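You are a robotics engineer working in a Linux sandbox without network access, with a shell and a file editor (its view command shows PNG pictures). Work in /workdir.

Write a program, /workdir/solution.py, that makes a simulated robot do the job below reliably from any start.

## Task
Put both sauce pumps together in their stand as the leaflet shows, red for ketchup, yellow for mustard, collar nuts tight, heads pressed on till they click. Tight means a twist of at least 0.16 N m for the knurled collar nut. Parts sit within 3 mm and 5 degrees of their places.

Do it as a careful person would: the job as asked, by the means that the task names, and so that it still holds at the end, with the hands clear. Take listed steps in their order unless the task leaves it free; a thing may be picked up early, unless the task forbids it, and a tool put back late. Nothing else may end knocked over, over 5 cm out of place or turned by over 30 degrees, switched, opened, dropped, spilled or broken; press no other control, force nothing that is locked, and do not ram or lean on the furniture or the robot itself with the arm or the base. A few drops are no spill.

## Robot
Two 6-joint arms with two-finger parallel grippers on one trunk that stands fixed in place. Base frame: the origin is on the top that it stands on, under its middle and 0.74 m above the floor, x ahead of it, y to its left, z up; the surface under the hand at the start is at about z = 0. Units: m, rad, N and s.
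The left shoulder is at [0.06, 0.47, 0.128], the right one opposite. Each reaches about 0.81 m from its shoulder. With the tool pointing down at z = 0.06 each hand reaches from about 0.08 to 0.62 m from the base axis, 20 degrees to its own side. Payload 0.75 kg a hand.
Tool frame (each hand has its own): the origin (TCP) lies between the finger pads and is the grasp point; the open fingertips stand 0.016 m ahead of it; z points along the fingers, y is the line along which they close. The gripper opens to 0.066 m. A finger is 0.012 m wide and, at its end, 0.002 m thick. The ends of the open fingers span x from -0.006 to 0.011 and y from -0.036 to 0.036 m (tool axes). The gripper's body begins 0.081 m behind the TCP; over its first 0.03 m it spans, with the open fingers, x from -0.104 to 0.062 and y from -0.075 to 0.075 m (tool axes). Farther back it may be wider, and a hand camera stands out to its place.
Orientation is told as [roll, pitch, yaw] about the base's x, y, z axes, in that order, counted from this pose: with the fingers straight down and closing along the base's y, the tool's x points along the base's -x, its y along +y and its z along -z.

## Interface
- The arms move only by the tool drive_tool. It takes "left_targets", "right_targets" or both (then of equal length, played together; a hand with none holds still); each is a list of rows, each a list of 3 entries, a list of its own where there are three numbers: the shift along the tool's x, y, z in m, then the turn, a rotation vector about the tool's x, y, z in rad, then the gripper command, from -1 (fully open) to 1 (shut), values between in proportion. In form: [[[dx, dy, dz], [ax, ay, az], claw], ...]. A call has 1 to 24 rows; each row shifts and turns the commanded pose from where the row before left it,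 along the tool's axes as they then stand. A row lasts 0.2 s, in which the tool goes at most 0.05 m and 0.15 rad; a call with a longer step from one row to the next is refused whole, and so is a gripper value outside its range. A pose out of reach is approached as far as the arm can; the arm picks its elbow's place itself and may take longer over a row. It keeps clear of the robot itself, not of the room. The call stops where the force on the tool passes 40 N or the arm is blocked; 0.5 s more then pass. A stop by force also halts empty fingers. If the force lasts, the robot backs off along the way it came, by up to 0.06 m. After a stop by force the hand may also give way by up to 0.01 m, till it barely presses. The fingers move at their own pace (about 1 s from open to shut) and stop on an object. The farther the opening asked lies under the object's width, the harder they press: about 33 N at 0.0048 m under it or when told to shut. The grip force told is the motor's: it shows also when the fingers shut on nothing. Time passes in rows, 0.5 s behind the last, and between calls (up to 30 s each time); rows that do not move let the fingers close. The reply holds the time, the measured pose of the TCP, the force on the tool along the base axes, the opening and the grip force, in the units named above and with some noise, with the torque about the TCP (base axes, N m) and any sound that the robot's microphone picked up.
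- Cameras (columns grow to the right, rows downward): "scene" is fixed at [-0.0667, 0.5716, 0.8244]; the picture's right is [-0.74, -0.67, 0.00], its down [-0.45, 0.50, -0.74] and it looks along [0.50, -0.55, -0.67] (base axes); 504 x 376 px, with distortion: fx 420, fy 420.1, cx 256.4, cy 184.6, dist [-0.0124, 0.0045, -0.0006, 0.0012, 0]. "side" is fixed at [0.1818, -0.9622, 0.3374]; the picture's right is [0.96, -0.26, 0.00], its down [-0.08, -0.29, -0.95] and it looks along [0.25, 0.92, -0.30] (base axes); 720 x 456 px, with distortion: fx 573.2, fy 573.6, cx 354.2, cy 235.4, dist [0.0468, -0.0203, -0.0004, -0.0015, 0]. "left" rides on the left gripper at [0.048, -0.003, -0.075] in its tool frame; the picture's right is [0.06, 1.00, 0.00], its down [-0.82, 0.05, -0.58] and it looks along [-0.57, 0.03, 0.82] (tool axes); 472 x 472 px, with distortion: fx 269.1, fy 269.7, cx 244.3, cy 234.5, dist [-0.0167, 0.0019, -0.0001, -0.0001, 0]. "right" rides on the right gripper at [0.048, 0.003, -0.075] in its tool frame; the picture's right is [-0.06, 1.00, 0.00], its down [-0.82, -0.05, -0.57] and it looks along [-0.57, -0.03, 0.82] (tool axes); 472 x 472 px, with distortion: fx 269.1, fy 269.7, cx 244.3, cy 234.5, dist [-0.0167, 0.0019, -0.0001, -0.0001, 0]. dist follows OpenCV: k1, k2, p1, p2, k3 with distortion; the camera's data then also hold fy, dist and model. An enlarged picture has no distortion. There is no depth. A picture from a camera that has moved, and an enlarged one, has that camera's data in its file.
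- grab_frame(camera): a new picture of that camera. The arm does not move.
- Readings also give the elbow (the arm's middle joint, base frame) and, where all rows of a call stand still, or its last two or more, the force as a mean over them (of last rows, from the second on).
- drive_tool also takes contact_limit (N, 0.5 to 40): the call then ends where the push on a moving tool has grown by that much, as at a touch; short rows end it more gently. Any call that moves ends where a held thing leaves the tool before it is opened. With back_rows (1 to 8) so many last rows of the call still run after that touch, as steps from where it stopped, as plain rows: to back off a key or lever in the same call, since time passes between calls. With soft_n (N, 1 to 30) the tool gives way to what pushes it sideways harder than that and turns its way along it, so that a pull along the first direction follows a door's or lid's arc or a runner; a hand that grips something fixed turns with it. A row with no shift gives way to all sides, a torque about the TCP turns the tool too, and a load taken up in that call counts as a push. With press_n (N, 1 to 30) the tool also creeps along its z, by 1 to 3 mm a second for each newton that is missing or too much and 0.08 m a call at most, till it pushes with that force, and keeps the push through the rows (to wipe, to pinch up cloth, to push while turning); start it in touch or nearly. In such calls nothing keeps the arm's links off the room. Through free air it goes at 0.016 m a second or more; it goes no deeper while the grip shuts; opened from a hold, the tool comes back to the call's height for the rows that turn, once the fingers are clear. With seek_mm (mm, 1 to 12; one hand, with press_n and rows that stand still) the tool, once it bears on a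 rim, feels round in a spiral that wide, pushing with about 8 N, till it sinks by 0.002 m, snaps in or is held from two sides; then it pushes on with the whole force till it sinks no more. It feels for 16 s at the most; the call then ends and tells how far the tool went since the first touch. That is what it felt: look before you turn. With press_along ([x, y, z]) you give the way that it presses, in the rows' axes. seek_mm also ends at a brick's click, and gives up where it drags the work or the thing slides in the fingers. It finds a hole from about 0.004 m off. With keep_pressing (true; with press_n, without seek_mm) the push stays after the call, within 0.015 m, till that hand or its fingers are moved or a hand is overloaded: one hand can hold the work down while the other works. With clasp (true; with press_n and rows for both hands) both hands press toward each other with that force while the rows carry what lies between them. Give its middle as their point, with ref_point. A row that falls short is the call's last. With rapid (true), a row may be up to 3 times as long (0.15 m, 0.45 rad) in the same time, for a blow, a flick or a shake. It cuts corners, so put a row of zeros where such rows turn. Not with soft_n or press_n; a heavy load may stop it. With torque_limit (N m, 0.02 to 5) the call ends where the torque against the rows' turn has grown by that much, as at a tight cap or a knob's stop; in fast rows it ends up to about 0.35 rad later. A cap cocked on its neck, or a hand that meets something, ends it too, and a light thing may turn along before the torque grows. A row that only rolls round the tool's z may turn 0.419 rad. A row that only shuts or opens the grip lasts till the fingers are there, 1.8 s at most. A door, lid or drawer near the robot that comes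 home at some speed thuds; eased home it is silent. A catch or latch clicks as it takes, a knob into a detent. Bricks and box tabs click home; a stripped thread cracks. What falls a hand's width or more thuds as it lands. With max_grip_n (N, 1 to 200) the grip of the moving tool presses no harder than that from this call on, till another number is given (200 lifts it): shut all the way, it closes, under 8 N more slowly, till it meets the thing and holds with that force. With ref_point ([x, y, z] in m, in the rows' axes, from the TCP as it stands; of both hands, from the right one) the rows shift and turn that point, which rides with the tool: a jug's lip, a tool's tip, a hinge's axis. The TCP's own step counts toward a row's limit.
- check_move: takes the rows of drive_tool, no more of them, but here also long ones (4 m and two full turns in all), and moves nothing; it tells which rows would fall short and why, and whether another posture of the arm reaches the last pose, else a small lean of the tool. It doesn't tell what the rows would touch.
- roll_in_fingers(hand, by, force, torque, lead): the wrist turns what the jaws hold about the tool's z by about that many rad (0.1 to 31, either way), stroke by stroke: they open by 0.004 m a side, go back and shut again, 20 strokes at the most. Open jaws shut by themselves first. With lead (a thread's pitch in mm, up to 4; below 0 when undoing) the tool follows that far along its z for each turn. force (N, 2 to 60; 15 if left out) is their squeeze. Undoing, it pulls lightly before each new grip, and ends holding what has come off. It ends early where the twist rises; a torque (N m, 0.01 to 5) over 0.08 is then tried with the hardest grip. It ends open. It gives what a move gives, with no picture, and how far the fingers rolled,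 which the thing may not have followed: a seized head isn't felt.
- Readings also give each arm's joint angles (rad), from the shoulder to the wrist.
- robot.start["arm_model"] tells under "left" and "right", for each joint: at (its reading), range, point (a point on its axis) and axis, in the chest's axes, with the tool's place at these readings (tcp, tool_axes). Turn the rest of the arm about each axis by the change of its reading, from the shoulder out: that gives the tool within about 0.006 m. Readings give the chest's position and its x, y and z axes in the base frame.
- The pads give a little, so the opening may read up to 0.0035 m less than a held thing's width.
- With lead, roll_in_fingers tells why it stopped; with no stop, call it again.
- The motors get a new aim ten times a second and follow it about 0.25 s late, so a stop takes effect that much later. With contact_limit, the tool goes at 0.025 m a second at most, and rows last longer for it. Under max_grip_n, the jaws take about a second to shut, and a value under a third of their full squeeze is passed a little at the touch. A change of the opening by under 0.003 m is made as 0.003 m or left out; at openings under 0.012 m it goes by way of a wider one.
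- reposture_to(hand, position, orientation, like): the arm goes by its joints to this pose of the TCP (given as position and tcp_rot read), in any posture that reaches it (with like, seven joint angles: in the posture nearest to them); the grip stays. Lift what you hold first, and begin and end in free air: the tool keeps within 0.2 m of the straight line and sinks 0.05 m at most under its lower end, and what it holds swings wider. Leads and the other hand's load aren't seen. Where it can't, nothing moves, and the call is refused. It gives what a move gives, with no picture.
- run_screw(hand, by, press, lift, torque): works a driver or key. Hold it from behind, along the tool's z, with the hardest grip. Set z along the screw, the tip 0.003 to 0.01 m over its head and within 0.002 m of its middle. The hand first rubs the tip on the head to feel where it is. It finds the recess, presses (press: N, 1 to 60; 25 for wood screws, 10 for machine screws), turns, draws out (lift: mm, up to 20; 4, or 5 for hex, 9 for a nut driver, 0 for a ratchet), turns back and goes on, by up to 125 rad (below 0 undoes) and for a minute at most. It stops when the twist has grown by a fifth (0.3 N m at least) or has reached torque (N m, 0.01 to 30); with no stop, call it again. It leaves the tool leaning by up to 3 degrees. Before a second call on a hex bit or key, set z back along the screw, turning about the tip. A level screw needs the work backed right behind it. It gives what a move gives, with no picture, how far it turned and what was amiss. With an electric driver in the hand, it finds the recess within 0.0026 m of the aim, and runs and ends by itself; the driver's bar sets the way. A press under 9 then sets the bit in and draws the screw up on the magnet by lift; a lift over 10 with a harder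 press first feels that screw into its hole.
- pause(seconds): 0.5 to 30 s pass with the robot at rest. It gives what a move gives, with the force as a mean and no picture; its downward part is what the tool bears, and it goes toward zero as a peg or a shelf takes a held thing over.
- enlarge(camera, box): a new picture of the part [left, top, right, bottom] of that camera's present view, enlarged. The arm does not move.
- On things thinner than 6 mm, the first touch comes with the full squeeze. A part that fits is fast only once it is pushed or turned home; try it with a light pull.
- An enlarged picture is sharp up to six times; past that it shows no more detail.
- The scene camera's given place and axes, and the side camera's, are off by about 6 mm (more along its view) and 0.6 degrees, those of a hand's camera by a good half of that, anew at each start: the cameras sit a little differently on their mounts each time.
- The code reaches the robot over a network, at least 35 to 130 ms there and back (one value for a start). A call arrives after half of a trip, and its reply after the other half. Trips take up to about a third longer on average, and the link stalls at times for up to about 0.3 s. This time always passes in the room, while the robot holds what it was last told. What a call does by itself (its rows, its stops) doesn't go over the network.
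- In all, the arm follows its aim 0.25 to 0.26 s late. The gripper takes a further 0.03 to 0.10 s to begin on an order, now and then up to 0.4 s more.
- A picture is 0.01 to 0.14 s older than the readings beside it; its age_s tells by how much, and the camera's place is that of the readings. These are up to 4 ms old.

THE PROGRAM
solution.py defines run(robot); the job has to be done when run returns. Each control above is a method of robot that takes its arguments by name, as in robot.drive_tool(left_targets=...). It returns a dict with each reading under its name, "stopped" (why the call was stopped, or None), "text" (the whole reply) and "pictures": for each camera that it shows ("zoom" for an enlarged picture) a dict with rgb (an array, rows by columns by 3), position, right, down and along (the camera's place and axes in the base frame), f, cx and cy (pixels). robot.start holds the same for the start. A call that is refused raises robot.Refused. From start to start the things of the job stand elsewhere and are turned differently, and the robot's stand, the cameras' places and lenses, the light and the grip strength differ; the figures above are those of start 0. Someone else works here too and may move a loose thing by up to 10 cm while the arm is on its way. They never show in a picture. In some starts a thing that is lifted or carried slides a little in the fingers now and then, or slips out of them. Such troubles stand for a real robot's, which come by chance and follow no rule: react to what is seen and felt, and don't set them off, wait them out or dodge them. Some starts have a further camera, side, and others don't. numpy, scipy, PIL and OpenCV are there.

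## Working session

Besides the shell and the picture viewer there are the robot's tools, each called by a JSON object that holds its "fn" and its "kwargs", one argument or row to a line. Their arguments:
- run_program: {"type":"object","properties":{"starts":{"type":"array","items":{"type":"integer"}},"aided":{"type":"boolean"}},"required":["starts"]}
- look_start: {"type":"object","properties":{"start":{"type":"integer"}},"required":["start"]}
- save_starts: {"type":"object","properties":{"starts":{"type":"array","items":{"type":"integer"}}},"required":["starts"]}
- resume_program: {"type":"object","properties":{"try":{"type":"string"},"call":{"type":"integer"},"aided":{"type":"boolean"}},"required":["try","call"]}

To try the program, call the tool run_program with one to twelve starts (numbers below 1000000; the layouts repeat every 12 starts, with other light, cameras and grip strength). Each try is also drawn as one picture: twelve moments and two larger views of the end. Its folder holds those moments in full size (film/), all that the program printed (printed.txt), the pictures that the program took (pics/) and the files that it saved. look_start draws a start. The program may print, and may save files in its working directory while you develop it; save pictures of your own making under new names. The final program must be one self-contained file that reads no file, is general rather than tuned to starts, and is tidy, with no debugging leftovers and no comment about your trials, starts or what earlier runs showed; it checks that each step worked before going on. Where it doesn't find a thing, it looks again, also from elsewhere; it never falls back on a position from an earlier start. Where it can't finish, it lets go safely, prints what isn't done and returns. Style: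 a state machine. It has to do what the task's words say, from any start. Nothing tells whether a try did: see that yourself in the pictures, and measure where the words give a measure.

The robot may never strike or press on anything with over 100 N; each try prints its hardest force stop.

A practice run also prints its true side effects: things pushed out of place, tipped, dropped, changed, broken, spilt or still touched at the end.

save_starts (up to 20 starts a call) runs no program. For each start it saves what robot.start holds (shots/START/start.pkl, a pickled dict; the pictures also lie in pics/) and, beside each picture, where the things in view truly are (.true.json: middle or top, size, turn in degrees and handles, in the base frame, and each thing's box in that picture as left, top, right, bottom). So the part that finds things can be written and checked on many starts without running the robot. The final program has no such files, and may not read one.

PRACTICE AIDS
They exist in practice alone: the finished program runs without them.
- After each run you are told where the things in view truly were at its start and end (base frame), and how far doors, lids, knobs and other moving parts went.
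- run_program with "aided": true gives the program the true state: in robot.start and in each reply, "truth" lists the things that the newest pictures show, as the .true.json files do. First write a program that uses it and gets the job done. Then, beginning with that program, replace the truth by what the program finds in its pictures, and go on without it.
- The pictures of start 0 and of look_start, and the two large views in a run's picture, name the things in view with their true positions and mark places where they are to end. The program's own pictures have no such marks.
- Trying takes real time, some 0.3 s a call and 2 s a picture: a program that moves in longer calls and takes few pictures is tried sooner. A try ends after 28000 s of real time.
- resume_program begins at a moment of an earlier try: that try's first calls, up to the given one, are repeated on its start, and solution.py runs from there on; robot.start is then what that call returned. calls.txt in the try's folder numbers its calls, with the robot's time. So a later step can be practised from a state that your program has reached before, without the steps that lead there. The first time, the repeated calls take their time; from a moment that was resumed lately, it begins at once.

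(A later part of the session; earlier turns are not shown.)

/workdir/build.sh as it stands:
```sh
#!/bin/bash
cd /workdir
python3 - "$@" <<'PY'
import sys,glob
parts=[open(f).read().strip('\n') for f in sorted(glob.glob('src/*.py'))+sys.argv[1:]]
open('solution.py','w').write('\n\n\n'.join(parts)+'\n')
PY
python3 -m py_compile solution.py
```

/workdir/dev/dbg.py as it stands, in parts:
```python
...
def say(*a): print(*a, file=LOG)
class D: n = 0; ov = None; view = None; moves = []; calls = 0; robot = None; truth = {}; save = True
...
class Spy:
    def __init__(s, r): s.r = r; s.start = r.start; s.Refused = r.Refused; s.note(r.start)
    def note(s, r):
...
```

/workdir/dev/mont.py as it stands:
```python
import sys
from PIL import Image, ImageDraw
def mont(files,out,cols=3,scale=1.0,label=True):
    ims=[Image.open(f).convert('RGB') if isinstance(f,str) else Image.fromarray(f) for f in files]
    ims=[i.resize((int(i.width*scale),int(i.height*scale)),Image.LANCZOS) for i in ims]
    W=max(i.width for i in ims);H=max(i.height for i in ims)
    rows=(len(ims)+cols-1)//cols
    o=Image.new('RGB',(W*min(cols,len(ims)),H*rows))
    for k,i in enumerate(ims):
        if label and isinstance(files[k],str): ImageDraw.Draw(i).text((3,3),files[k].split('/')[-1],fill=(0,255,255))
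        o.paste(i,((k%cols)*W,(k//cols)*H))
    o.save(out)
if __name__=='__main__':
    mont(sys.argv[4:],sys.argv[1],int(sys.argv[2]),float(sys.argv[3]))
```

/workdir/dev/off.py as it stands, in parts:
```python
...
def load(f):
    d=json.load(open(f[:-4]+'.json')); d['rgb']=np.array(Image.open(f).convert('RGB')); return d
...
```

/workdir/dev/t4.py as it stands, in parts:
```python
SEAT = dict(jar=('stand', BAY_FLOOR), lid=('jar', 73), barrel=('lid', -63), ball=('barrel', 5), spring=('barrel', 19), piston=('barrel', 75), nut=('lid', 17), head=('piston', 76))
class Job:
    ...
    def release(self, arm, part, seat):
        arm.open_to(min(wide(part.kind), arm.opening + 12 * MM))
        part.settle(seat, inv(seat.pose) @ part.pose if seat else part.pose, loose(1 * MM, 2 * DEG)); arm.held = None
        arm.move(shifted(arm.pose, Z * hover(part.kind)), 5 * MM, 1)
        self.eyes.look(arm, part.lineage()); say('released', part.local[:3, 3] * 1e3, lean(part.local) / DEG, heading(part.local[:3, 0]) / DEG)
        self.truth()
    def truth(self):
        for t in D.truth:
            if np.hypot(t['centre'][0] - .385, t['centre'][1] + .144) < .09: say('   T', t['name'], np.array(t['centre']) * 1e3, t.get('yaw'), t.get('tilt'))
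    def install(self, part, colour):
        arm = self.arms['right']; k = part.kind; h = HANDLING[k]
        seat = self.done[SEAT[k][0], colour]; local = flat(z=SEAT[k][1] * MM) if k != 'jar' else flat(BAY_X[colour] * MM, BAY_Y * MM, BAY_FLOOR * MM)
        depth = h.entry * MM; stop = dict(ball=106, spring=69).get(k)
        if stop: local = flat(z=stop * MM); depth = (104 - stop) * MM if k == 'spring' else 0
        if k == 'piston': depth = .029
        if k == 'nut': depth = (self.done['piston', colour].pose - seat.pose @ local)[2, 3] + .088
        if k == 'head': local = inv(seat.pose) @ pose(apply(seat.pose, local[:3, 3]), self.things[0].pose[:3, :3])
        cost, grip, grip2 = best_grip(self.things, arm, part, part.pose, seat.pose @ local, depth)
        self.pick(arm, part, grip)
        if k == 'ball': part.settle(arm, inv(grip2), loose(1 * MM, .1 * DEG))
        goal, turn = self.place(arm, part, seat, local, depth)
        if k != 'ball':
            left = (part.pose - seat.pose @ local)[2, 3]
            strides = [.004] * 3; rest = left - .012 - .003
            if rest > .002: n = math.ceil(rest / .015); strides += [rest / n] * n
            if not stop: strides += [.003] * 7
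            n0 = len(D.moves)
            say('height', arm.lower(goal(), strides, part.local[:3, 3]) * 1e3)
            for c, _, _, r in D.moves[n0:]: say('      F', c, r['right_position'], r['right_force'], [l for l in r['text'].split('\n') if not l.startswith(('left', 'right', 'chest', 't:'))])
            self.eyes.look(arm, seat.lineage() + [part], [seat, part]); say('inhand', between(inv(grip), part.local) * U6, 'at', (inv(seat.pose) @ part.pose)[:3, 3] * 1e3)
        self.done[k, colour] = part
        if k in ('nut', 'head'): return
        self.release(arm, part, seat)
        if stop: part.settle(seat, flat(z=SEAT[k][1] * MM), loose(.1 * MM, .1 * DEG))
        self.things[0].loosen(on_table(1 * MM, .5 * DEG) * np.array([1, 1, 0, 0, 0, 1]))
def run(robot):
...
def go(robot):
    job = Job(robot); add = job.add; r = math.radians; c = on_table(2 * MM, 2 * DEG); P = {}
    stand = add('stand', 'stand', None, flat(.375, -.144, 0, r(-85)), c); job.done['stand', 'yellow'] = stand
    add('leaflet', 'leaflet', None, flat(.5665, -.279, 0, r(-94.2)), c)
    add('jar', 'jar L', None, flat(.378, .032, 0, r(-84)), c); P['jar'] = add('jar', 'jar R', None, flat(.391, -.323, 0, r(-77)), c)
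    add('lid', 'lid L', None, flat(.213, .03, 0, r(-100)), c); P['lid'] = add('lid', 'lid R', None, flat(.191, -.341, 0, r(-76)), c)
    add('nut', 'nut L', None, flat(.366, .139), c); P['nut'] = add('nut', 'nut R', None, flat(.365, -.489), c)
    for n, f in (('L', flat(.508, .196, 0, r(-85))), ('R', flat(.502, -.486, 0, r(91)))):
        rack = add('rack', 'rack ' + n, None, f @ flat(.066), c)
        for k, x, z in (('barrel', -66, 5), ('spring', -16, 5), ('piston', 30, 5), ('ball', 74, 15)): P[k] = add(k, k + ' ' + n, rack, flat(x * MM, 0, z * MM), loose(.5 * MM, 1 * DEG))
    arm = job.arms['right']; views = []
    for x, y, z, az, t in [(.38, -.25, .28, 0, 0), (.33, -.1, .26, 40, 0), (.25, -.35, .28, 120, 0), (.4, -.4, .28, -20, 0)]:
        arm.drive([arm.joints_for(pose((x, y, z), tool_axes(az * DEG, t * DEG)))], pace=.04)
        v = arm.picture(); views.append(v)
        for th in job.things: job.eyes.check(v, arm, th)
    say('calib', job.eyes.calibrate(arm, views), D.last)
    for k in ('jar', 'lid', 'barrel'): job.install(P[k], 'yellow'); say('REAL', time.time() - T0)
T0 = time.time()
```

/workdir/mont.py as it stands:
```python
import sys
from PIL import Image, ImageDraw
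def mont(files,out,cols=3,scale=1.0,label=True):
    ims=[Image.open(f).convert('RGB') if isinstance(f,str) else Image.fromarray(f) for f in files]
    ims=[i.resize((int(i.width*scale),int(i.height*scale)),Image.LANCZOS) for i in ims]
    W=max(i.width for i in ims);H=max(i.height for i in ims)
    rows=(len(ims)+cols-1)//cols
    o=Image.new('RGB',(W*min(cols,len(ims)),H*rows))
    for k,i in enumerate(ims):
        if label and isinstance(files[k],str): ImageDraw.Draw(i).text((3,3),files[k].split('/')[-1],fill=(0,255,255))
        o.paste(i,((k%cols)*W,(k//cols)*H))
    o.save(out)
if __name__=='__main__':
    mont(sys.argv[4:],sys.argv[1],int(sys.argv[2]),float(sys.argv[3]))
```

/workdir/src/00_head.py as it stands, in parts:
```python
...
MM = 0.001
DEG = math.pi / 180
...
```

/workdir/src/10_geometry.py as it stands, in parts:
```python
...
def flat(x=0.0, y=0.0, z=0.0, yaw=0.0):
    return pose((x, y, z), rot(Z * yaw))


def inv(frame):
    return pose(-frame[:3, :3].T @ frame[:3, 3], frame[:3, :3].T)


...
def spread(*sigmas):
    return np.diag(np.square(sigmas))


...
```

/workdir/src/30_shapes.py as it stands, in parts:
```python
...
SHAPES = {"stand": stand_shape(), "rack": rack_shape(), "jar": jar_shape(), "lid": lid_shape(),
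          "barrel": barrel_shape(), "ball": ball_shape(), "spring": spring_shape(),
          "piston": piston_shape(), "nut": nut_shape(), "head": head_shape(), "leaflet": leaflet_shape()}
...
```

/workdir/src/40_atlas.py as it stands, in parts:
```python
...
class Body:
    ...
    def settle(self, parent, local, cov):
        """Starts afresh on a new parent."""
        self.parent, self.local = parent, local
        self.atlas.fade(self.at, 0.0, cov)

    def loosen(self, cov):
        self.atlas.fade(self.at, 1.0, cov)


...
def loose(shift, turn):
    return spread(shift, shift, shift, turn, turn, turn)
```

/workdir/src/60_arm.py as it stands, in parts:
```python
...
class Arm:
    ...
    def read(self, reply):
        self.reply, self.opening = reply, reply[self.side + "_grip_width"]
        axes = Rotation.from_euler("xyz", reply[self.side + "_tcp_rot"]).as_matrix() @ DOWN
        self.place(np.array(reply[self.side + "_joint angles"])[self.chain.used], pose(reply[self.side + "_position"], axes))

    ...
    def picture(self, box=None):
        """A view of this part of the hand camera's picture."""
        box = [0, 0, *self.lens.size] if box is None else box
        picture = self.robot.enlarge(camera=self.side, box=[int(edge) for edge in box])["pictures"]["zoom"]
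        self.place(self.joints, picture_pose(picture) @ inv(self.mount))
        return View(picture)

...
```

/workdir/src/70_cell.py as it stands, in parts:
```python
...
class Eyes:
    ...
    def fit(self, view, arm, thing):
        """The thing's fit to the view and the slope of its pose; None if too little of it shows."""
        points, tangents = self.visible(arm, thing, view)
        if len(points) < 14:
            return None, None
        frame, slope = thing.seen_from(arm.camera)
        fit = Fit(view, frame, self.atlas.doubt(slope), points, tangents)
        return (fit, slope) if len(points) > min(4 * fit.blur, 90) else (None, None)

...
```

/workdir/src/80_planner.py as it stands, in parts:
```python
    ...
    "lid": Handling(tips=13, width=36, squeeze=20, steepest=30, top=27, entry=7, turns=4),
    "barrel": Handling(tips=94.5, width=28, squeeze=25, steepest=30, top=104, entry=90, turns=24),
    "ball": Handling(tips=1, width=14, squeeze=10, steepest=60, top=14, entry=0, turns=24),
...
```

```bash
cd /workdir; sed -n '/^calib/,$p' runs/011_start0/log.txt | grep -v "drive\|unseen" | cut -c1-150 | head -150
```

```text
calib True n100 q0.99 b4 s2.2 [-0.6  2.9 -5.3 -0.   0.4 -0.3]
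PICK jar R right tilt 0.0
  ov006 c12 r x1.8 jar R         n141 q0.76 b7 s1.4 [ 1.4 -0.  -0.4  0.   0.2  0.1]
  ov007 c14 r x1.8 jar R         n134 q0.69 b3 s1.1 [0.1 0.1 0.  0.  0.2 0.1]
miss 0.0003298251067195154
  ov008 c16 r x1.6 jar R         n100 q0.74 b4 s1.1 [ 0.3  0.3 -0.4 -0.1  0.1  0.1]
width 2.1 32.8
off [ 0.4 -0.2 -0.9 -0.2 -0.   0.1]
inhand [-0.4  0.   0.9 -0.   0.  -0. ] width 2.1
PLACE jar R
  ov010 c21 r x1.6 stand         n109 q0.83 b3 s1.0 [ 0.7  0.2  0.4 -0.1  0.1  0.1]
  ov011 c26 r x1.6 stand         n90 q0.82 b3 s0.6 [ 0.1 -0.   0.  -0.   0.1  0.1]
align 0.8326404902833491 [-0.3 -0.6 36.6] lean 0.11020646348586217
height 1.074189078981949
      F 27 [0.3982, -0.2333, 0.1093] [1.3, 0.7, 2.4] []
      F 28 [0.3969, -0.2342, 0.1054] [1.1, -0.1, 1.9] []
      F 29 [0.3968, -0.2344, 0.1022] [1.7, 0.5, 2.2] []
      F 30 [0.3974, -0.2335, 0.0915] [1.0, 0.5, 1.6] []
      F 31 [0.3968, -0.2341, 0.0808] [1.6, 0.2, 2.2] []
      F 32 [0.3968, -0.2343, 0.0774] [1.1, 0.7, 2.4] []
      F 33 [0.3974, -0.2336, 0.0765] [0.1, 0.5, 9.2] []
      F 34 [0.3974, -0.2335, 0.0765] [-2.2, -2.2, 4.9] []
  ov012 c35 r x1.5 stand         n82 q0.77 b4 s1.0 [ 0.5  0.3 -0.5 -0.1  0.1  0. ]
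inhand [-0.4  0.   0.9 -0.   0.  -0. ] at [56.1 10.   9.4]
  ov013 c38 r x1.6 stand         n136 q0.84 b3 s1.2 [ 0.1  0.   0.9  0.   0.  -0. ]
  ov013 c38 r x1.6 jar R         n140 q0.82 b12 s1.1 [ 0.3  0.4 -1.1  0.2 -0.2 -0.3]
released [56.   9.9 10. ] 0.1843530304431764 -0.1206175526649819
   T pump stand [ 375. -144.   21.] -85.0 0
   T sauce jar [ 390. -199.   49.] -85.0 0
REAL 62.44941711425781
PICK lid R right tilt 0.0
  ov014 c41 r x1.8 lid R         n156 q0.88 b5 s1.0 [ 0.4 -0.1 -0.3  0.  -0.1 -0.2]
  ov015 c43 r x1.7 lid R         n146 q0.92 b3 s0.9 [-0.2 -0.4 -0.1 -0.  -0.1 -0. ]
miss 0.0008126942550875874
  ov016 c46 r x1.5 lid R         n140 q0.93 b3 s0.5 [ 0.1 -0.1 -0.2  0.  -0.  -0.1]
width 34.9 17.4
off [ 0.6 -0.4  1.2  0.1  0.2 -0.3]
  ov017 c49 r x1.5 lid R         n130 q0.91 b6 s0.2 [ 0.  -0.1 -0.2  0.2 -0.2  0.3]
inhand [-0.5  0.  -1.2 -0.  -0.   0.4] width 34.9
PLACE lid R
  ov018 c51 r x1.3 stand         n174 q0.87 b3 s1.0 [ 0.5  0.3 -0.   0.2  0.  -0.1]
  ov018 c51 r x1.3 lid R         n130 q0.91 b3 s0.1 [ 0.   0.   0.  -0.  -0.1 -0. ]
  ov019 c54 r x1.5 stand         n80 q0.78 b3 s2.3 [ 0.4 -0.   0.5 -0.4 -0.2 -0. ]
  ov019 c54 r x1.5 lid R         n130 q0.92 b1 s0.1 [-0. -0. -0.  0.  0.  0.]
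align 0.3153386954142399 [ 0.9 -0.  10.2] lean 0.44722200832828146
  ov020 c59 r x1.5 stand         n78 q0.77 b2 s0.9 [-0.1 -0.1  0.4  0.1  0.  -0. ]
  ov020 c59 r x1.5 lid R         n130 q0.92 b1 s0.2 [-0. -0. -0. -0.  0.  0.]
align 0.8020080035046542 [-0.6  0.2  9.7] lean 0.20231548243240072
height -0.20169394996653878
      F 60 [0.3937, -0.1961, 0.1156] [-0.5, -0.7, 2.6] []
      F 61 [0.3942, -0.1948, 0.1125] [1.2, 0.6, 3.8] []
      F 62 [0.3938, -0.1949, 0.1086] [1.5, 0.5, 3.2] []
      F 63 [0.3939, -0.1949, 0.1082] [2.7, 2.6, 12.7] []
      F 64 [0.394, -0.1948, 0.1083] [-0.2, -0.5, 6.3] []
  ov021 c65 r x1.5 stand         n81 q0.79 b3 s0.7 [ 0.3 -0.2  0.3  0.   0.   0. ]
  ov021 c65 r x1.5 lid R         n130 q0.92 b1 s1.5 [ 0.  -0.1 -0.1  0.2  0.   0.1]
inhand [-0.5  0.  -1.3 -0.   0.1  0.4] at [-0.4  0.8 73.2]
  ov022 c68 r x1.3 stand         n182 q0.85 b2 s0.9 [-0.3  0.1 -0.4  0.1  0.   0.1]
  ov022 c68 r x1.3 lid R         n148 q0.86 b5 s0.5 [ 0.4 -0.   0.3  0.3  0.1  0.1]
released [-0.7  0.5 72.9] 0.2082691888458029 -0.03461831542639871
   T pump stand [ 375. -144.   21.] -85.0 0
   T sauce jar [ 390. -199.   49.] -85.0 0
   T jar lid [ 391. -198.   96.] -85.0 0
REAL 113.55860733985901
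PICK barrel R right tilt 0.0
  ov023 c71 r x4.0 barrel R      n136 q0.83 b10 s1.9 [ 1.4  0.9 -0.8 -0.  -0.2 -0.1]
  ov024 c73 r x4.0 barrel R      n137 q0.79 b6 s0.5 [ 0.3 -0.   0.  -0.1  0.  -0. ]
miss 0.0004053445670341022
  ov025 c76 r x3.4 barrel R      n139 q0.79 b6 s0.6 [ 0.1  0.1 -0.3  0.  -0.  -0. ]
width 32.800000000000004 22.9
off [ 0.1 -0.2  2.7  0.1 -0.1 -0.5]
  ov026 c79 r x2.6 barrel R      n145 q0.80 b24 s4.8 [-0.  -1.5  5.1 -1.7 -0.   0. ]
inhand [-1.1 -0.1  1.3  0.1 -1.6  0. ] width 26.700000000000003
PLACE barrel R
  ov027 c81 r x1.8 stand         n178 q0.91 b3 s1.0 [ 0.  -0.8  0.4  0.1 -0.1  0.1]
  ov027 c81 r x1.8 lid R         n111 q0.90 b1 s0.8 [-0.2 -0.1  0.4 -0.  -0.  -0.1]
  ov027 c81 r x1.8 barrel R      n139 q0.88 b9 s1.0 [-0.2 -0.1  0.7  0.  -0.  -0.1]
  ov028 c86 r x2.0 stand         n138 q0.89 b2 s0.5 [ 0.2 -0.1  0.3  0.1  0.  -0. ]
  ov028 c86 r x2.0 lid R         n112 q0.92 b1 s0.9 [-0.1  0.2 -0.1 -0.1  0.  -0. ]
  ov028 c86 r x2.0 barrel R      n141 q0.86 b2 s0.5 [ 0.   0.   0.3 -0.   0.   0. ]
align 1.0755481820260953 [ 0.1  1.2 94.7] lean 0.38406911683349126
  ov029 c89 r x2.1 stand         n134 q0.89 b1 s0.6 [-0.1  0.1  0.3  0.1 -0.  -0. ]
  ov029 c89 r x2.1 lid R         n109 q0.94 b1 s0.6 [-0.   0.1 -0.1 -0.1  0.   0. ]
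  ov029 c89 r x2.1 barrel R      n142 q0.84 b2 s0.3 [ 0.   0.   0.1 -0.   0.  -0. ]
align 0.5568464777970266 [ 0.3 -0.2 95.1] lean 0.29016333163166186
height -0.18479394180481723
      F 90 [0.3944, -0.1921, 0.2198] [8.5, 8.1, 2.7] []
      F 91 [0.3943, -0.1912, 0.2161] [7.4, 7.1, 2.4] []
      F 92 [0.3942, -0.1916, 0.2113] [8.2, 7.2, 1.8] []
      F 93 [0.3945, -0.1912, 0.1989] [8.0, 5.9, 1.9] []
      F 94 [0.3951, -0.1921, 0.1871] [6.9, 5.6, 2.1] []
      F 95 [0.3952, -0.1926, 0.1752] [6.9, 5.6, 1.6] []
      F 96 [0.3944, -0.1922, 0.1613] [1.8, 0.9, 2.9] []
      F 97 [0.3948, -0.1925, 0.1482] [-0.6, 1.4, 2.5] []
      F 98 [0.394, -0.1917, 0.1349] [1.1, 1.3, 2.2] []
      F 99 [0.3946, -0.1923, 0.1324] [1.3, 1.1, 2.4] []
      F 100 [0.3942, -0.1925, 0.1305] [1.6, 2.4, 11.3] []
      F 101 [0.395, -0.1918, 0.1303] [-0.7, -0.4, 10.3] []
      F 102 [0.395, -0.1917, 0.1303] [-1.3, -0.7, 6.1] []
  ov030 c103 r x1.7 stand         n71 q0.83 b3 s0.9 [ 0.4  0.1 -0.5  0.   0.1  0.1]
  ov030 c103 r x1.7 lid R         n86 q0.89 b2 s2.0 [-0.4  0.3  0.7  0.1  0.  -0.1]
  ov030 c103 r x1.7 barrel R      n101 q0.86 b2 s0.5 [-0.   0.  -0.2  0.   0.   0. ]
inhand [-1.4 -0.3  1.8  0.2 -1.6 -0. ] at [ -1.1   0.7 -63.2]
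  ov031 c106 r x1.6 stand         n163 q0.86 b2 s0.5 [-0.1 -0.3  0.2  0.   0.   0. ]
  ov031 c106 r x1.6 lid R         n108 q0.89 b1 s1.8 [ 0.   0.4  0.2  0.1  0.  -0. ]
  ov031 c106 r x1.6 barrel R      n115 q0.89 b13 s0.7 [ 0.1  0.4 -0.7 -0.1  0.   0. ]
released [ -0.9   0.6 -62.6] 0.315992419160244 -120.6490906962286
   T pump stand [ 375. -144.   21.] -85.0 0
   T sauce jar [ 391. -198.   49.] -85.0 0
   T jar lid [ 391. -198.   96.] -85.0 0
   T pump barrel [ 392. -197.   71.] -40.0 0
REAL 190.47124361991882
```

```bash
cd /workdir
python3 mont.py v/a.png 4 0.54 runs/011_start0/ov/0{08,09,11,12,19,25,26,29}.jpg
```

```text
(no output)
```

View /workdir/v/a.png

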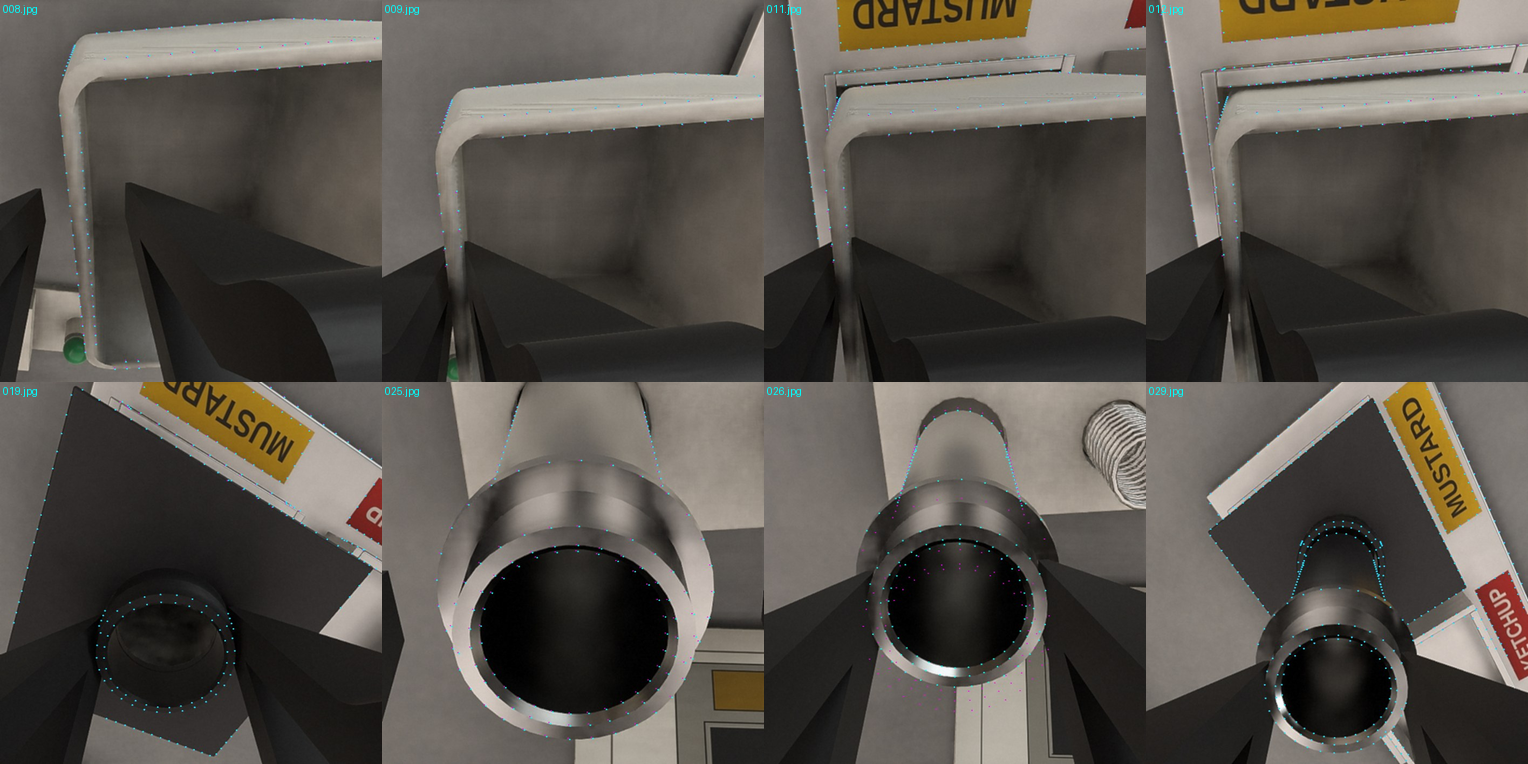

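```bash
cd /workdir && sed -i 's/min(4 \* fit.blur, 90)/min(2 * fit.blur, 55)/' src/70_cell.py && sed -i 's/"barrel": Handling(tips=94.5/"barrel": Handling(tips=96/' src/80_planner.py && cat >> dev/dbg.py <<'E'
import io
class _P(pickle.Pickler):
    def persistent_id(s, o):
        if o is D.robot: return 'robot'
        if isinstance(o, type) and globals().get(o.__name__) is o: return 'class:' + o.__name__
        for k, v in SHAPES.items():
            if o is v: return 'shape:' + k
class _U(pickle.Unpickler):
    def persistent_load(s, p): return D.robot if p == 'robot' else SHAPES[p[6:]] if p.startswith('shape:') else globals()[p[6:]]
def checkpoint(job, tag=''):
    for a in job.arms.values(): a.reply = {k: v for k, v in a.reply.items() if k not in ('pictures', 'truth')}
    with open('ck_%04d.pkl' % D.calls, 'wb') as f: _P(f).dump(job)
    say('CHECKPOINT', D.calls, tag, 'real %.0f' % (time.time() - T0))
def restore(run, call):
    D.calls = call
    return _U(open('/workdir/runs/%s/ck_%04d.pkl' % (run, call), 'rb')).load()
T0 = time.time()
E
sed -i 's/def __init__(s, r): s.r = r;/def __init__(s, r): D.robot = s; s.r = r;/' dev/dbg.py
python3 - <<'E'
p='/workdir/dev/t4.py'
s=open(p).read()
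s=s.replace("""    for k in ('jar', 'lid', 'barrel'): job.install(P[k], 'yellow'); say('REAL', time.time() - T0)
T0 = time.time()""","""    job.P = P
    for k in ('jar', 'lid', 'barrel', 'ball', 'spring', 'piston', 'nut'): job.install(P[k], 'yellow'); checkpoint(job, k)
    roll(job, 6.3, 15, .2, 2)
def roll(job, by, force, torque, lead):
    arm = job.arms['right']
    r = job.robot.roll_in_fingers(hand='right', by=by, force=force, torque=torque, lead=lead); arm.read(r); say(r['stopped'], '\\n'.join(l for l in r['text'].split('\\n') if not l.startswith(('left', 'chest'))))
    arm.picture(); job.truth()""")
s=s.replace("""        if stop: part.settle(seat, flat(z=SEAT[k][1] * MM), loose(.1 * MM, .1 * DEG))
""","""        if stop: part.settle(seat, flat(z=SEAT[k][1] * MM), loose(.1 * MM, .1 * DEG))
""").replace("""        part.settle(seat, inv(seat.pose) @ part.pose if seat else part.pose, loose(1 * MM, 2 * DEG)); arm.held = None
""","""        part.settle(seat, inv(seat.pose) @ part.pose if seat else part.pose, loose(1 * MM, 2 * DEG)); arm.held = None
        if part.kind in ('ball', 'spring'): part.settle(seat, flat(z=SEAT[part.kind][1] * MM), loose(.1 * MM, .1 * DEG))
        if part.kind == 'piston': part.loosen(spread(0, 0, 5 * MM, 0, 0, 0))
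""")
open(p,'w').write(s)
E
./build.sh dev/dbg.py dev/t4.py
```

```text
(no output)
```

{"fn": "run_program", "kwargs": {
  "starts": [0],
  "aided": true
}}

```text
start 0: the program crashed; ended at 185 s after 139 calls; force stops 1, the hardest at 48 N; side effects: none; picture: runs/012_start0/film.png
truly, at the start (base frame, m): pump stand middle [0.375, -0.144, 0.021], turned -85.0 degrees; sauce jar middle [0.378, 0.032, 0.04], turned -84.0 degrees; jar lid middle [0.213, 0.03, 0.014], turned -100.0 degrees; pump barrel middle [0.508, 0.196, 0.057], turned -85.0 degrees; valve ball middle [0.52, 0.056, 0.022], turned -85.0 degrees; pump spring middle [0.512, 0.146, 0.033], turned -85.0 degrees; red piston middle [0.516, 0.1, 0.049], turned -85.0 degrees; sauce jar middle [0.391, -0.323, 0.04], turned -77.0 degrees; jar lid middle [0.191, -0.341, 0.014], turned -76.0 degrees; pump barrel middle [0.502, -0.486, 0.057], turned -89.0 degrees; valve ball middle [0.498, -0.346, 0.022], turned -89.0 degrees; pump spring middle [0.501, -0.436, 0.033], turned -89.0 degrees; yellow piston middle [0.5, -0.39, 0.049], turned -89.0 degrees; knurled collar nut middle [0.366, 0.139, 0.013], turned -64.0 degrees; red pump head middle [0.2, 0.165, 0.012], turned -80.0 degrees; knurled collar nut middle [0.365, -0.489, 0.013], turned -108.0 degrees
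truly, at the end (base frame, m): pump stand middle [0.375, -0.144, 0.021], turned -85.0 degrees; sauce jar middle [0.378, 0.032, 0.04], turned -84.0 degrees; jar lid middle [0.213, 0.03, 0.014], turned -100.0 degrees; pump barrel middle [0.508, 0.196, 0.057], turned -85.0 degrees; valve ball middle [0.52, 0.056, 0.022], turned -85.0 degrees; pump spring middle [0.512, 0.146, 0.033], turned -85.0 degrees; red piston middle [0.516, 0.1, 0.049], turned -85.0 degrees; sauce jar middle [0.391, -0.2, 0.049], turned -85.0 degrees; jar lid middle [0.404, -0.198, 0.1], turned -84.0 degrees; pump barrel middle [0.252, -0.138, 0.016], turned -97.0 degrees; valve ball middle [0.571, -0.179, 0.007], turned 87.0 degrees; pump spring middle [0.502, -0.417, 0.033], turned -93.0 degrees; yellow piston middle [0.5, -0.371, 0.049], turned -80.0 degrees; knurled collar nut middle [0.366, 0.139, 0.013], turned -64.0 degrees; red pump head middle [0.2, 0.165, 0.012], turned -80.0 degrees; knurled collar nut middle [0.365, -0.489, 0.013], turned -108.0 degrees
Traceback (most recent call last):
  File "solution.py", line 1243, in run
    try: go(robot)
         ~~^^^^^^^
  File "solution.py", line 1262, in go
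    for k in ('jar', 'lid', 'barrel', 'ball', 'spring', 'piston', 'nut'): job.install(P[k], 'yellow'); checkpoint(job, k)
                                                                          ~~~~~~~~~~~^^^^^^^^^^^^^^^^
  File "solution.py", line 1224, in install
    self.pick(arm, part, grip)
    ~~~~~~~~~^^^^^^^^^^^^^^^^^
  File "solution.py", line 1180, in pick
    say('miss', arm.move(part.pose @ grip, 1.2 * MM, 4, PAD))
                ~~~~~~~~^^^^^^^^^^^^^^^^^^^^^^^^^^^^^^^^^^^^
  File "solution.py", line 826, in move
    self.drive(self.line_to(pose(apply(goal, point) - axes @ point, axes)))
    ~~~~~~~~~~^^^^^^^^^^^^^^^^^^^^^^^^^^^^^^^^^^^^^^^^^^^^^^^^^^^^^^^^^^^^^
  File "solution.py", line 1139, in _drive2
    b = self.joints.copy(); l = self.slip.copy(); _drive(self, path, *a, **k)
                                                  ~~~~~~^^^^^^^^^^^^^^^^^^^^^
  File "solution.py", line 806, in drive
    self.call(rows + self.still(1))
    ~~~~~~~~~^^^^^^^^^^^^^^^^^^^^^^
  File "solution.py", line 779, in call
    raise Trouble(f"the {self.side} arm was stopped: {self.reply['stopped']}")
<run_path>.Trouble: the right arm was stopped: stopped in row 4 (right hand): the force on the tool passed its limit at 48 N (the readings are from after the stop); the commanded pose is now the measured one
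```

```bash
cd /workdir; sed -n '/^CHECKPOINT.*barrel/,$p' runs/012_start0/log.txt | grep -v "drive\|unseen\|stand  \|lid R\|jar R\|T pump st\|T sauce\|T jar\|rack R" | cut -c1-150 | head -150
```

```text
CHECKPOINT 84 barrel real 149
PICK ball R right tilt 0.0
  ov030 c88 r x4.0 ball R        n27 q0.80 b4 s1.4 [-0.2 -0.3  0.7 -0.   0.1  0. ]
  ov031 c90 r x4.0 ball R        n26 q0.69 b3 s2.8 [-0.3  0.2  1.3  0.1  0.1  0. ]
miss 0.0009598038942831687
  ov032 c92 r x4.0 ball R        n25 q0.87 b5 s2.6 [-0.4  0.4  1.5  0.1  0.   0. ]
width 12.8 9.2
off [ 0.5 -1.3  0.7 -0.1 -0.   0. ]
  ov033 c95 r x4.0 ball R        n21 q0.94 b10 s0.4 [ 0.   0.2 -0.4 -0.  -0.1 -0.1]
inhand [-0.5  0.1 -1.   0.1 -0.  -0. ] width 12.8
PLACE ball R
  ov034 c98 r x1.9 barrel R      n148 q0.29 b13 s1.2 [-0.3 -0.9 -0.4 -1.4 -0.2 -0.2]
  ov034 c98 r x1.9 ball R        n20 q0.97 b7 s0.8 [ 0.   0.9  0.2  0.1 -0.  -0. ]
  ov035 c101 r x3.2 barrel R      n96 q0.33 b25 s3.3 [-0.3 -1.  -0.6 -5.9 -2.1 -1.3]
  ov035 c101 r x3.2 ball R        n21 q0.92 b2 s0.5 [ 0.   0.  -0.3 -0.  -0.  -0. ]
align 0.31567263260332207 [-0.5  0.1  3.7] lean 6.826457996517748
  ov036 c104 r x1.9 barrel R      n151 q0.29 b13 s2.6 [-0.5 -0.8 -0.4 -4.9 -0.6  0.1]
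released [0. 0. 5.] 0.0 0.0
CHECKPOINT 104 ball real 196
PICK spring R right tilt 0.0
  ov037 c108 r x4.0 spring R      n60 q0.05 b8 s1.1 [ 0.7 -0.4 -0.1 -0.1 -0.2 -0.1]
  ov038 c110 r x4.0 spring R      n60 q0.06 b10 s0.7 [-0.6 -0.2  0.  -0.1 -0.1 -0.1]
miss 0.00017531452721726522
  ov039 c112 r x4.0 spring R      n55 q0.11 b11 s1.3 [ 0.4 -0.9  0.2 -0.2 -0.2 -0.2]
width 0.0 15.7
off [ 0.4  0.2  1.9 -0.  -0.3  0.3]
  ov040 c115 r x4.0 spring R      n21 q0.00 b8 s0.0 [0. 0. 0. 0. 0. 0.]
inhand [-0.4 -0.  -1.9 -0.   0.3 -0. ] width 0.0
PLACE spring R
  ov041 c118 r x2.1 barrel R      n126 q0.29 b13 s3.3 [ 0.6  0.3  0.5 -6.2  0.7  1.8]
  ov041 c118 r x2.1 spring R      n21 q0.00 b5 s0.0 [0. 0. 0. 0. 0. 0.]
  ov042 c122 r x3.8 barrel R      n116 q0.34 b26 s1.9 [-0.7 -1.1 -0.6 -2.7 -0.5 -0.4]
  ov042 c122 r x3.8 spring R      n21 q0.00 b10 s0.0 [0. 0. 0. 0. 0. 0.]
align 0.3898773246905368 [ 0.3  0.  39.9] lean 6.9677670057708685
height 2.068363134926976
      F 123 [0.3903, -0.1942, 0.2672] [-0.9, -1.2, -0.4] []
      F 124 [0.3896, -0.1948, 0.2638] [8.0, 7.1, 4.2] []
      F 125 [0.3902, -0.1946, 0.2606] [7.9, 6.9, 4.2] []
      F 126 [0.3895, -0.1951, 0.2476] [7.5, 6.7, 4.5] []
      F 127 [0.3905, -0.1948, 0.2361] [7.6, 6.5, 3.1] []
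      F 128 [0.3902, -0.1948, 0.2345] [6.9, 6.7, 2.7] []
  ov043 c129 r x3.2 barrel R      n95 q0.34 b27 s2.9 [-0.4 -1.  -0.9 -4.8 -1.5 -1.6]
inhand [-0.4 -0.  -1.9 -0.   0.3 -0. ] at [-0.3  0.2 69.5]
  ov044 c132 r x1.9 barrel R      n143 q0.28 b14 s2.1 [-0.6 -1.5 -0.1 -2.8 -1.  -0.3]
released [ 0.  0. 19.] 0.0 0.0
CHECKPOINT 132 spring real 242
PICK piston R right tilt 0.0
  ov045 c135 r x4.0 piston R      n100 q0.05 b7 s0.6 [-0.5  0.  -0.1 -0.  -0.1 -0.1]
  ov046 c137 r x4.0 piston R      n99 q0.03 b8 s0.2 [-0.2  0.   0.  -0.  -0.  -0. ]
```

```bash
cd /workdir && sed -n '/^PLACE lid/,/^CHECKPOINT.*barrel/p' runs/012_start0/log.txt | grep -v "unseen\|T pump st\|T sauce" | cut -c1-160 | tail -62; python3 mont.py v/a.png 4 0.5 runs/012_start0/ov/0{22,23,24,25,26,27,28,29}.jpg
```

```text
      F 55 [0.3942, -0.1949, 0.113] [-3.5, -3.3, 6.9] []
  ov020 c56 r x1.5 stand         n84 q0.81 b2 s0.5 [-0.1 -0.2  0.2  0.   0.  -0. ]
  ov020 c56 r x1.5 jar R         n27 q0.96 b2 s3.0 [ 0.4 -0.4 -1.7 -0.2 -0.1  0. ]
  ov020 c56 r x1.5 lid R         n130 q0.45 b1 s2.2 [ 0.   0.3 -0.4  0.1 -0.1 -0. ]
inhand [-0.8  0.  -0.4 -0.1 -0.1  0. ] at [-0.3  2.5 76.3]
    c58 r drive [  0 -27 -80   0 107  -2] miss [ 0 -1  7  0 -5  4] lag [ 1 24  8 -6  4  7] xyz [-0.6 -0.3 -1.4]
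  ov021 c59 r x1.4 stand         n215 q0.84 b2 s1.0 [-0.1  0.4  0.1  0.1  0.1  0. ]
  ov021 c59 r x1.4 jar R         n58 q0.85 b1 s2.6 [ 0.1 -0.1 -0.8 -0.4 -0.1 -0.1]
  ov021 c59 r x1.4 lid R         n148 q0.54 b5 s5.3 [-4.7 -0.4 -1.1 -2.9 -3.9 -2. ]
released [ 1.7  3.6 76.7] 5.876561521088124 -0.21062939657010446
   T jar lid [ 394. -200.   99.] -85.0 6
CHECKPOINT 59 lid real 101
PICK barrel R right tilt 0.0
    c61 r drive [-739   38  -76   16   43 -142] miss [-4  2 -7 11  1 -7] lag [-1  4 -1  5 10 -2] xyz [1.6 0.4 1.3]
  ov022 c62 r x4.0 barrel R      n134 q0.83 b10 s1.5 [ 1.2  0.8 -0.7 -0.  -0.1 -0.1]
    c63 r drive [  9  14  62 -15 -71  13] miss [ 2 -4  2  0  2 -3] lag [ -1   0 -11   6  12  -5] xyz [-0.8  0.7  1.2]
  ov023 c64 r x3.9 barrel R      n137 q0.77 b6 s0.4 [ 0.2  0.  -0.1  0.  -0.  -0. ]
    c65 r drive [ -2  14  21   0 -33   2] miss [ 1 -3  5  0 -6  3] lag [ 1 -2 -7  5  6 -1] xyz [-0.   0.3 -0.2]
miss 0.0003356589758490635
  ov024 c66 r x3.5 barrel R      n139 q0.78 b5 s0.6 [ 0.1  0.2  0.   0.  -0.  -0. ]
width 27.3 22.2
off [-0.7  0.3  1.6  0.3 -0.3  0.2]
    c68 r drive [  0 -25 -82   0 107   0] miss [ 2  3  4 -1 -3  1] lag [ 2 25 10  5  0 -1] xyz [-0.2  0.7 -2.7]
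  ov025 c69 r x2.7 barrel R      n149 q0.87 b24 s0.9 [-0.3  0.5  0.5 -0.4 -0.2 -0. ]
inhand [ 0.2 -0.3 -1.6  0.2 -0.   0.1] width 27.3
PLACE barrel R
    c70 r drive [ 771  -78 -247  -92  285 -366] miss [  1   1  -4 -10  -2   4] lag [ 1  2  4 -4  3  5] xyz [ 1.8 -0.3  1. ]
  ov026 c71 r x1.8 stand         n172 q0.90 b3 s0.9 [ 0.2 -0.2  0.2  0.1  0.1  0.1]
  ov026 c71 r x1.8 jar R         n21 q0.80 b1 s0.8 [-0.1  0.   0.3  0.1  0.1  0. ]
  ov026 c71 r x1.8 lid R         n117 q0.61 b1 s1.4 [-0.3 -0.1 -0.5 -0.1  0.3  0.2]
  ov026 c71 r x1.8 barrel R      n148 q0.85 b8 s0.3 [-0.  -0.2  0.   0.1  0.  -0. ]
    c72 r drive [  -7  -12  124   16 -105    2] miss [-1  3 -1 -1  4  1] lag [ 3 26 -9 -6  8  3] xyz [ 0.1 -0.7 -1.1]
    c73 r drive [  2   5 -10   0   6   1] miss [-2  1 -1  0  0 -3] lag [ 0  4  4 -5  3 -1] xyz [ 0.7 -0.5  0.1]
    c74 r drive [ 2 -1  1  0  0  2] miss [ 2  2 -4  0  2 -1] lag [ 0  9 -3 -4  5 -1] xyz [-0.2  0.9  0.5]
    c75 r drive [-2 -2  4  0 -2 -1] miss [ 2  1 -3  0  2  2] lag [  3  19 -15  -4   9   2] xyz [-0.4  0.8  0.5]
  ov027 c76 r x1.9 stand         n133 q0.86 b2 s1.0 [0.5 0.2 0.2 0.1 0.1 0.1]
  ov027 c76 r x1.9 jar R         n20 q0.85 b1 s0.8 [-0.1  0.   0.3  0.1  0.1  0. ]
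  ov027 c76 r x1.9 lid R         n107 q0.58 b1 s1.1 [-0.2 -0.2 -0.1 -0.1  0.1  0.1]
  ov027 c76 r x1.9 barrel R      n148 q0.86 b2 s0.2 [0. 0. 0. 0. 0. 0.]
align 0.8244643528069744 [-0.4  0.5 94.7] lean 5.948783791120028
    c77 r drive [ -3  -9  26   2 -24   0] miss [-1 -3  4  3 -5 -2] lag [  3  24 -11  -3   5  -1] xyz [ 0.  -0.1  0.2]
    c78 r drive [  2   1  12  -3 -10   3] miss [ -1 -10   2   2  -4  -4] lag [  2  10 -12   0   6  -4] xyz [-0.4 -0.4  3.7]
    c79 r drive [  1  10  12  -2 -10   5] miss [  2  -9 -12  -3   5   1] lag [  4  -4 -26  -4  15   1] xyz [0.2 0.3 7.7]
    c80 r drive [0 0 0 0 0 0] miss [ 1  0  1 -2 -1  1] lag [  3   5 -14  -3   9   1] xyz [-0.   0.1 -0. ]
height 90.42968387012871
      F 77 [0.3926, -0.1946, 0.2239] [6.4, 6.5, 3.4] []
      F 78 [0.392, -0.1951, 0.2235] [5.0, 4.3, 9.4] []
      F 79 [0.3926, -0.1943, 0.2235] [1.0, 2.4, 13.2] []
      F 80 [0.3926, -0.1942, 0.2235] [1.0, 0.1, 8.1] []
  ov028 c81 r x1.9 stand         n137 q0.86 b2 s0.7 [ 0.2 -0.1  0.2  0.1  0.1  0. ]
  ov028 c81 r x1.9 jar R         n21 q0.83 b1 s0.5 [-0.   0.   0.1  0.   0.   0. ]
  ov028 c81 r x1.9 lid R         n108 q0.60 b1 s1.2 [ 0.   0.3 -0.3  0.   0.1  0.1]
  ov028 c81 r x1.9 barrel R      n148 q0.76 b2 s2.1 [ 0.3  0.  -0.1  0.   0.1  0.1]
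inhand [ 0.3 -0.2 -1.5  0.2  0.1  0.2] at [ 2.8 10.2 26.8]
    c83 r drive [   0   13 -136   -1  122  -11] miss [ 0 -5  0  1  2 -8] lag [ 2  1  0  0  8 -4] xyz [-1.  -0.4  1.9]
  ov029 c84 r x2.0 stand         n221 q0.90 b2 s1.2 [ 0.3 -0.5  0.6  0.1 -0.   0. ]
  ov029 c84 r x2.0 jar R         n22 q0.97 b1 s2.6 [-0.2  0.1  0.9  0.2  0.2  0.1]
  ov029 c84 r x2.0 lid R         n104 q0.45 b1 s2.5 [ 0.1  0.4  1.   0.1  0.1 -0.1]
  ov029 c84 r x2.0 barrel R      n153 q0.27 b15 s2.7 [-0.8 -0.8 -0.9 -4.6 -1.4  0.3]
released [ 3.1 10.4 26.6] 1.0607870306705798 -120.10812040820687
   T jar lid [ 404. -198.  100.] -84.0 7
CHECKPOINT 84 barrel real 149
```

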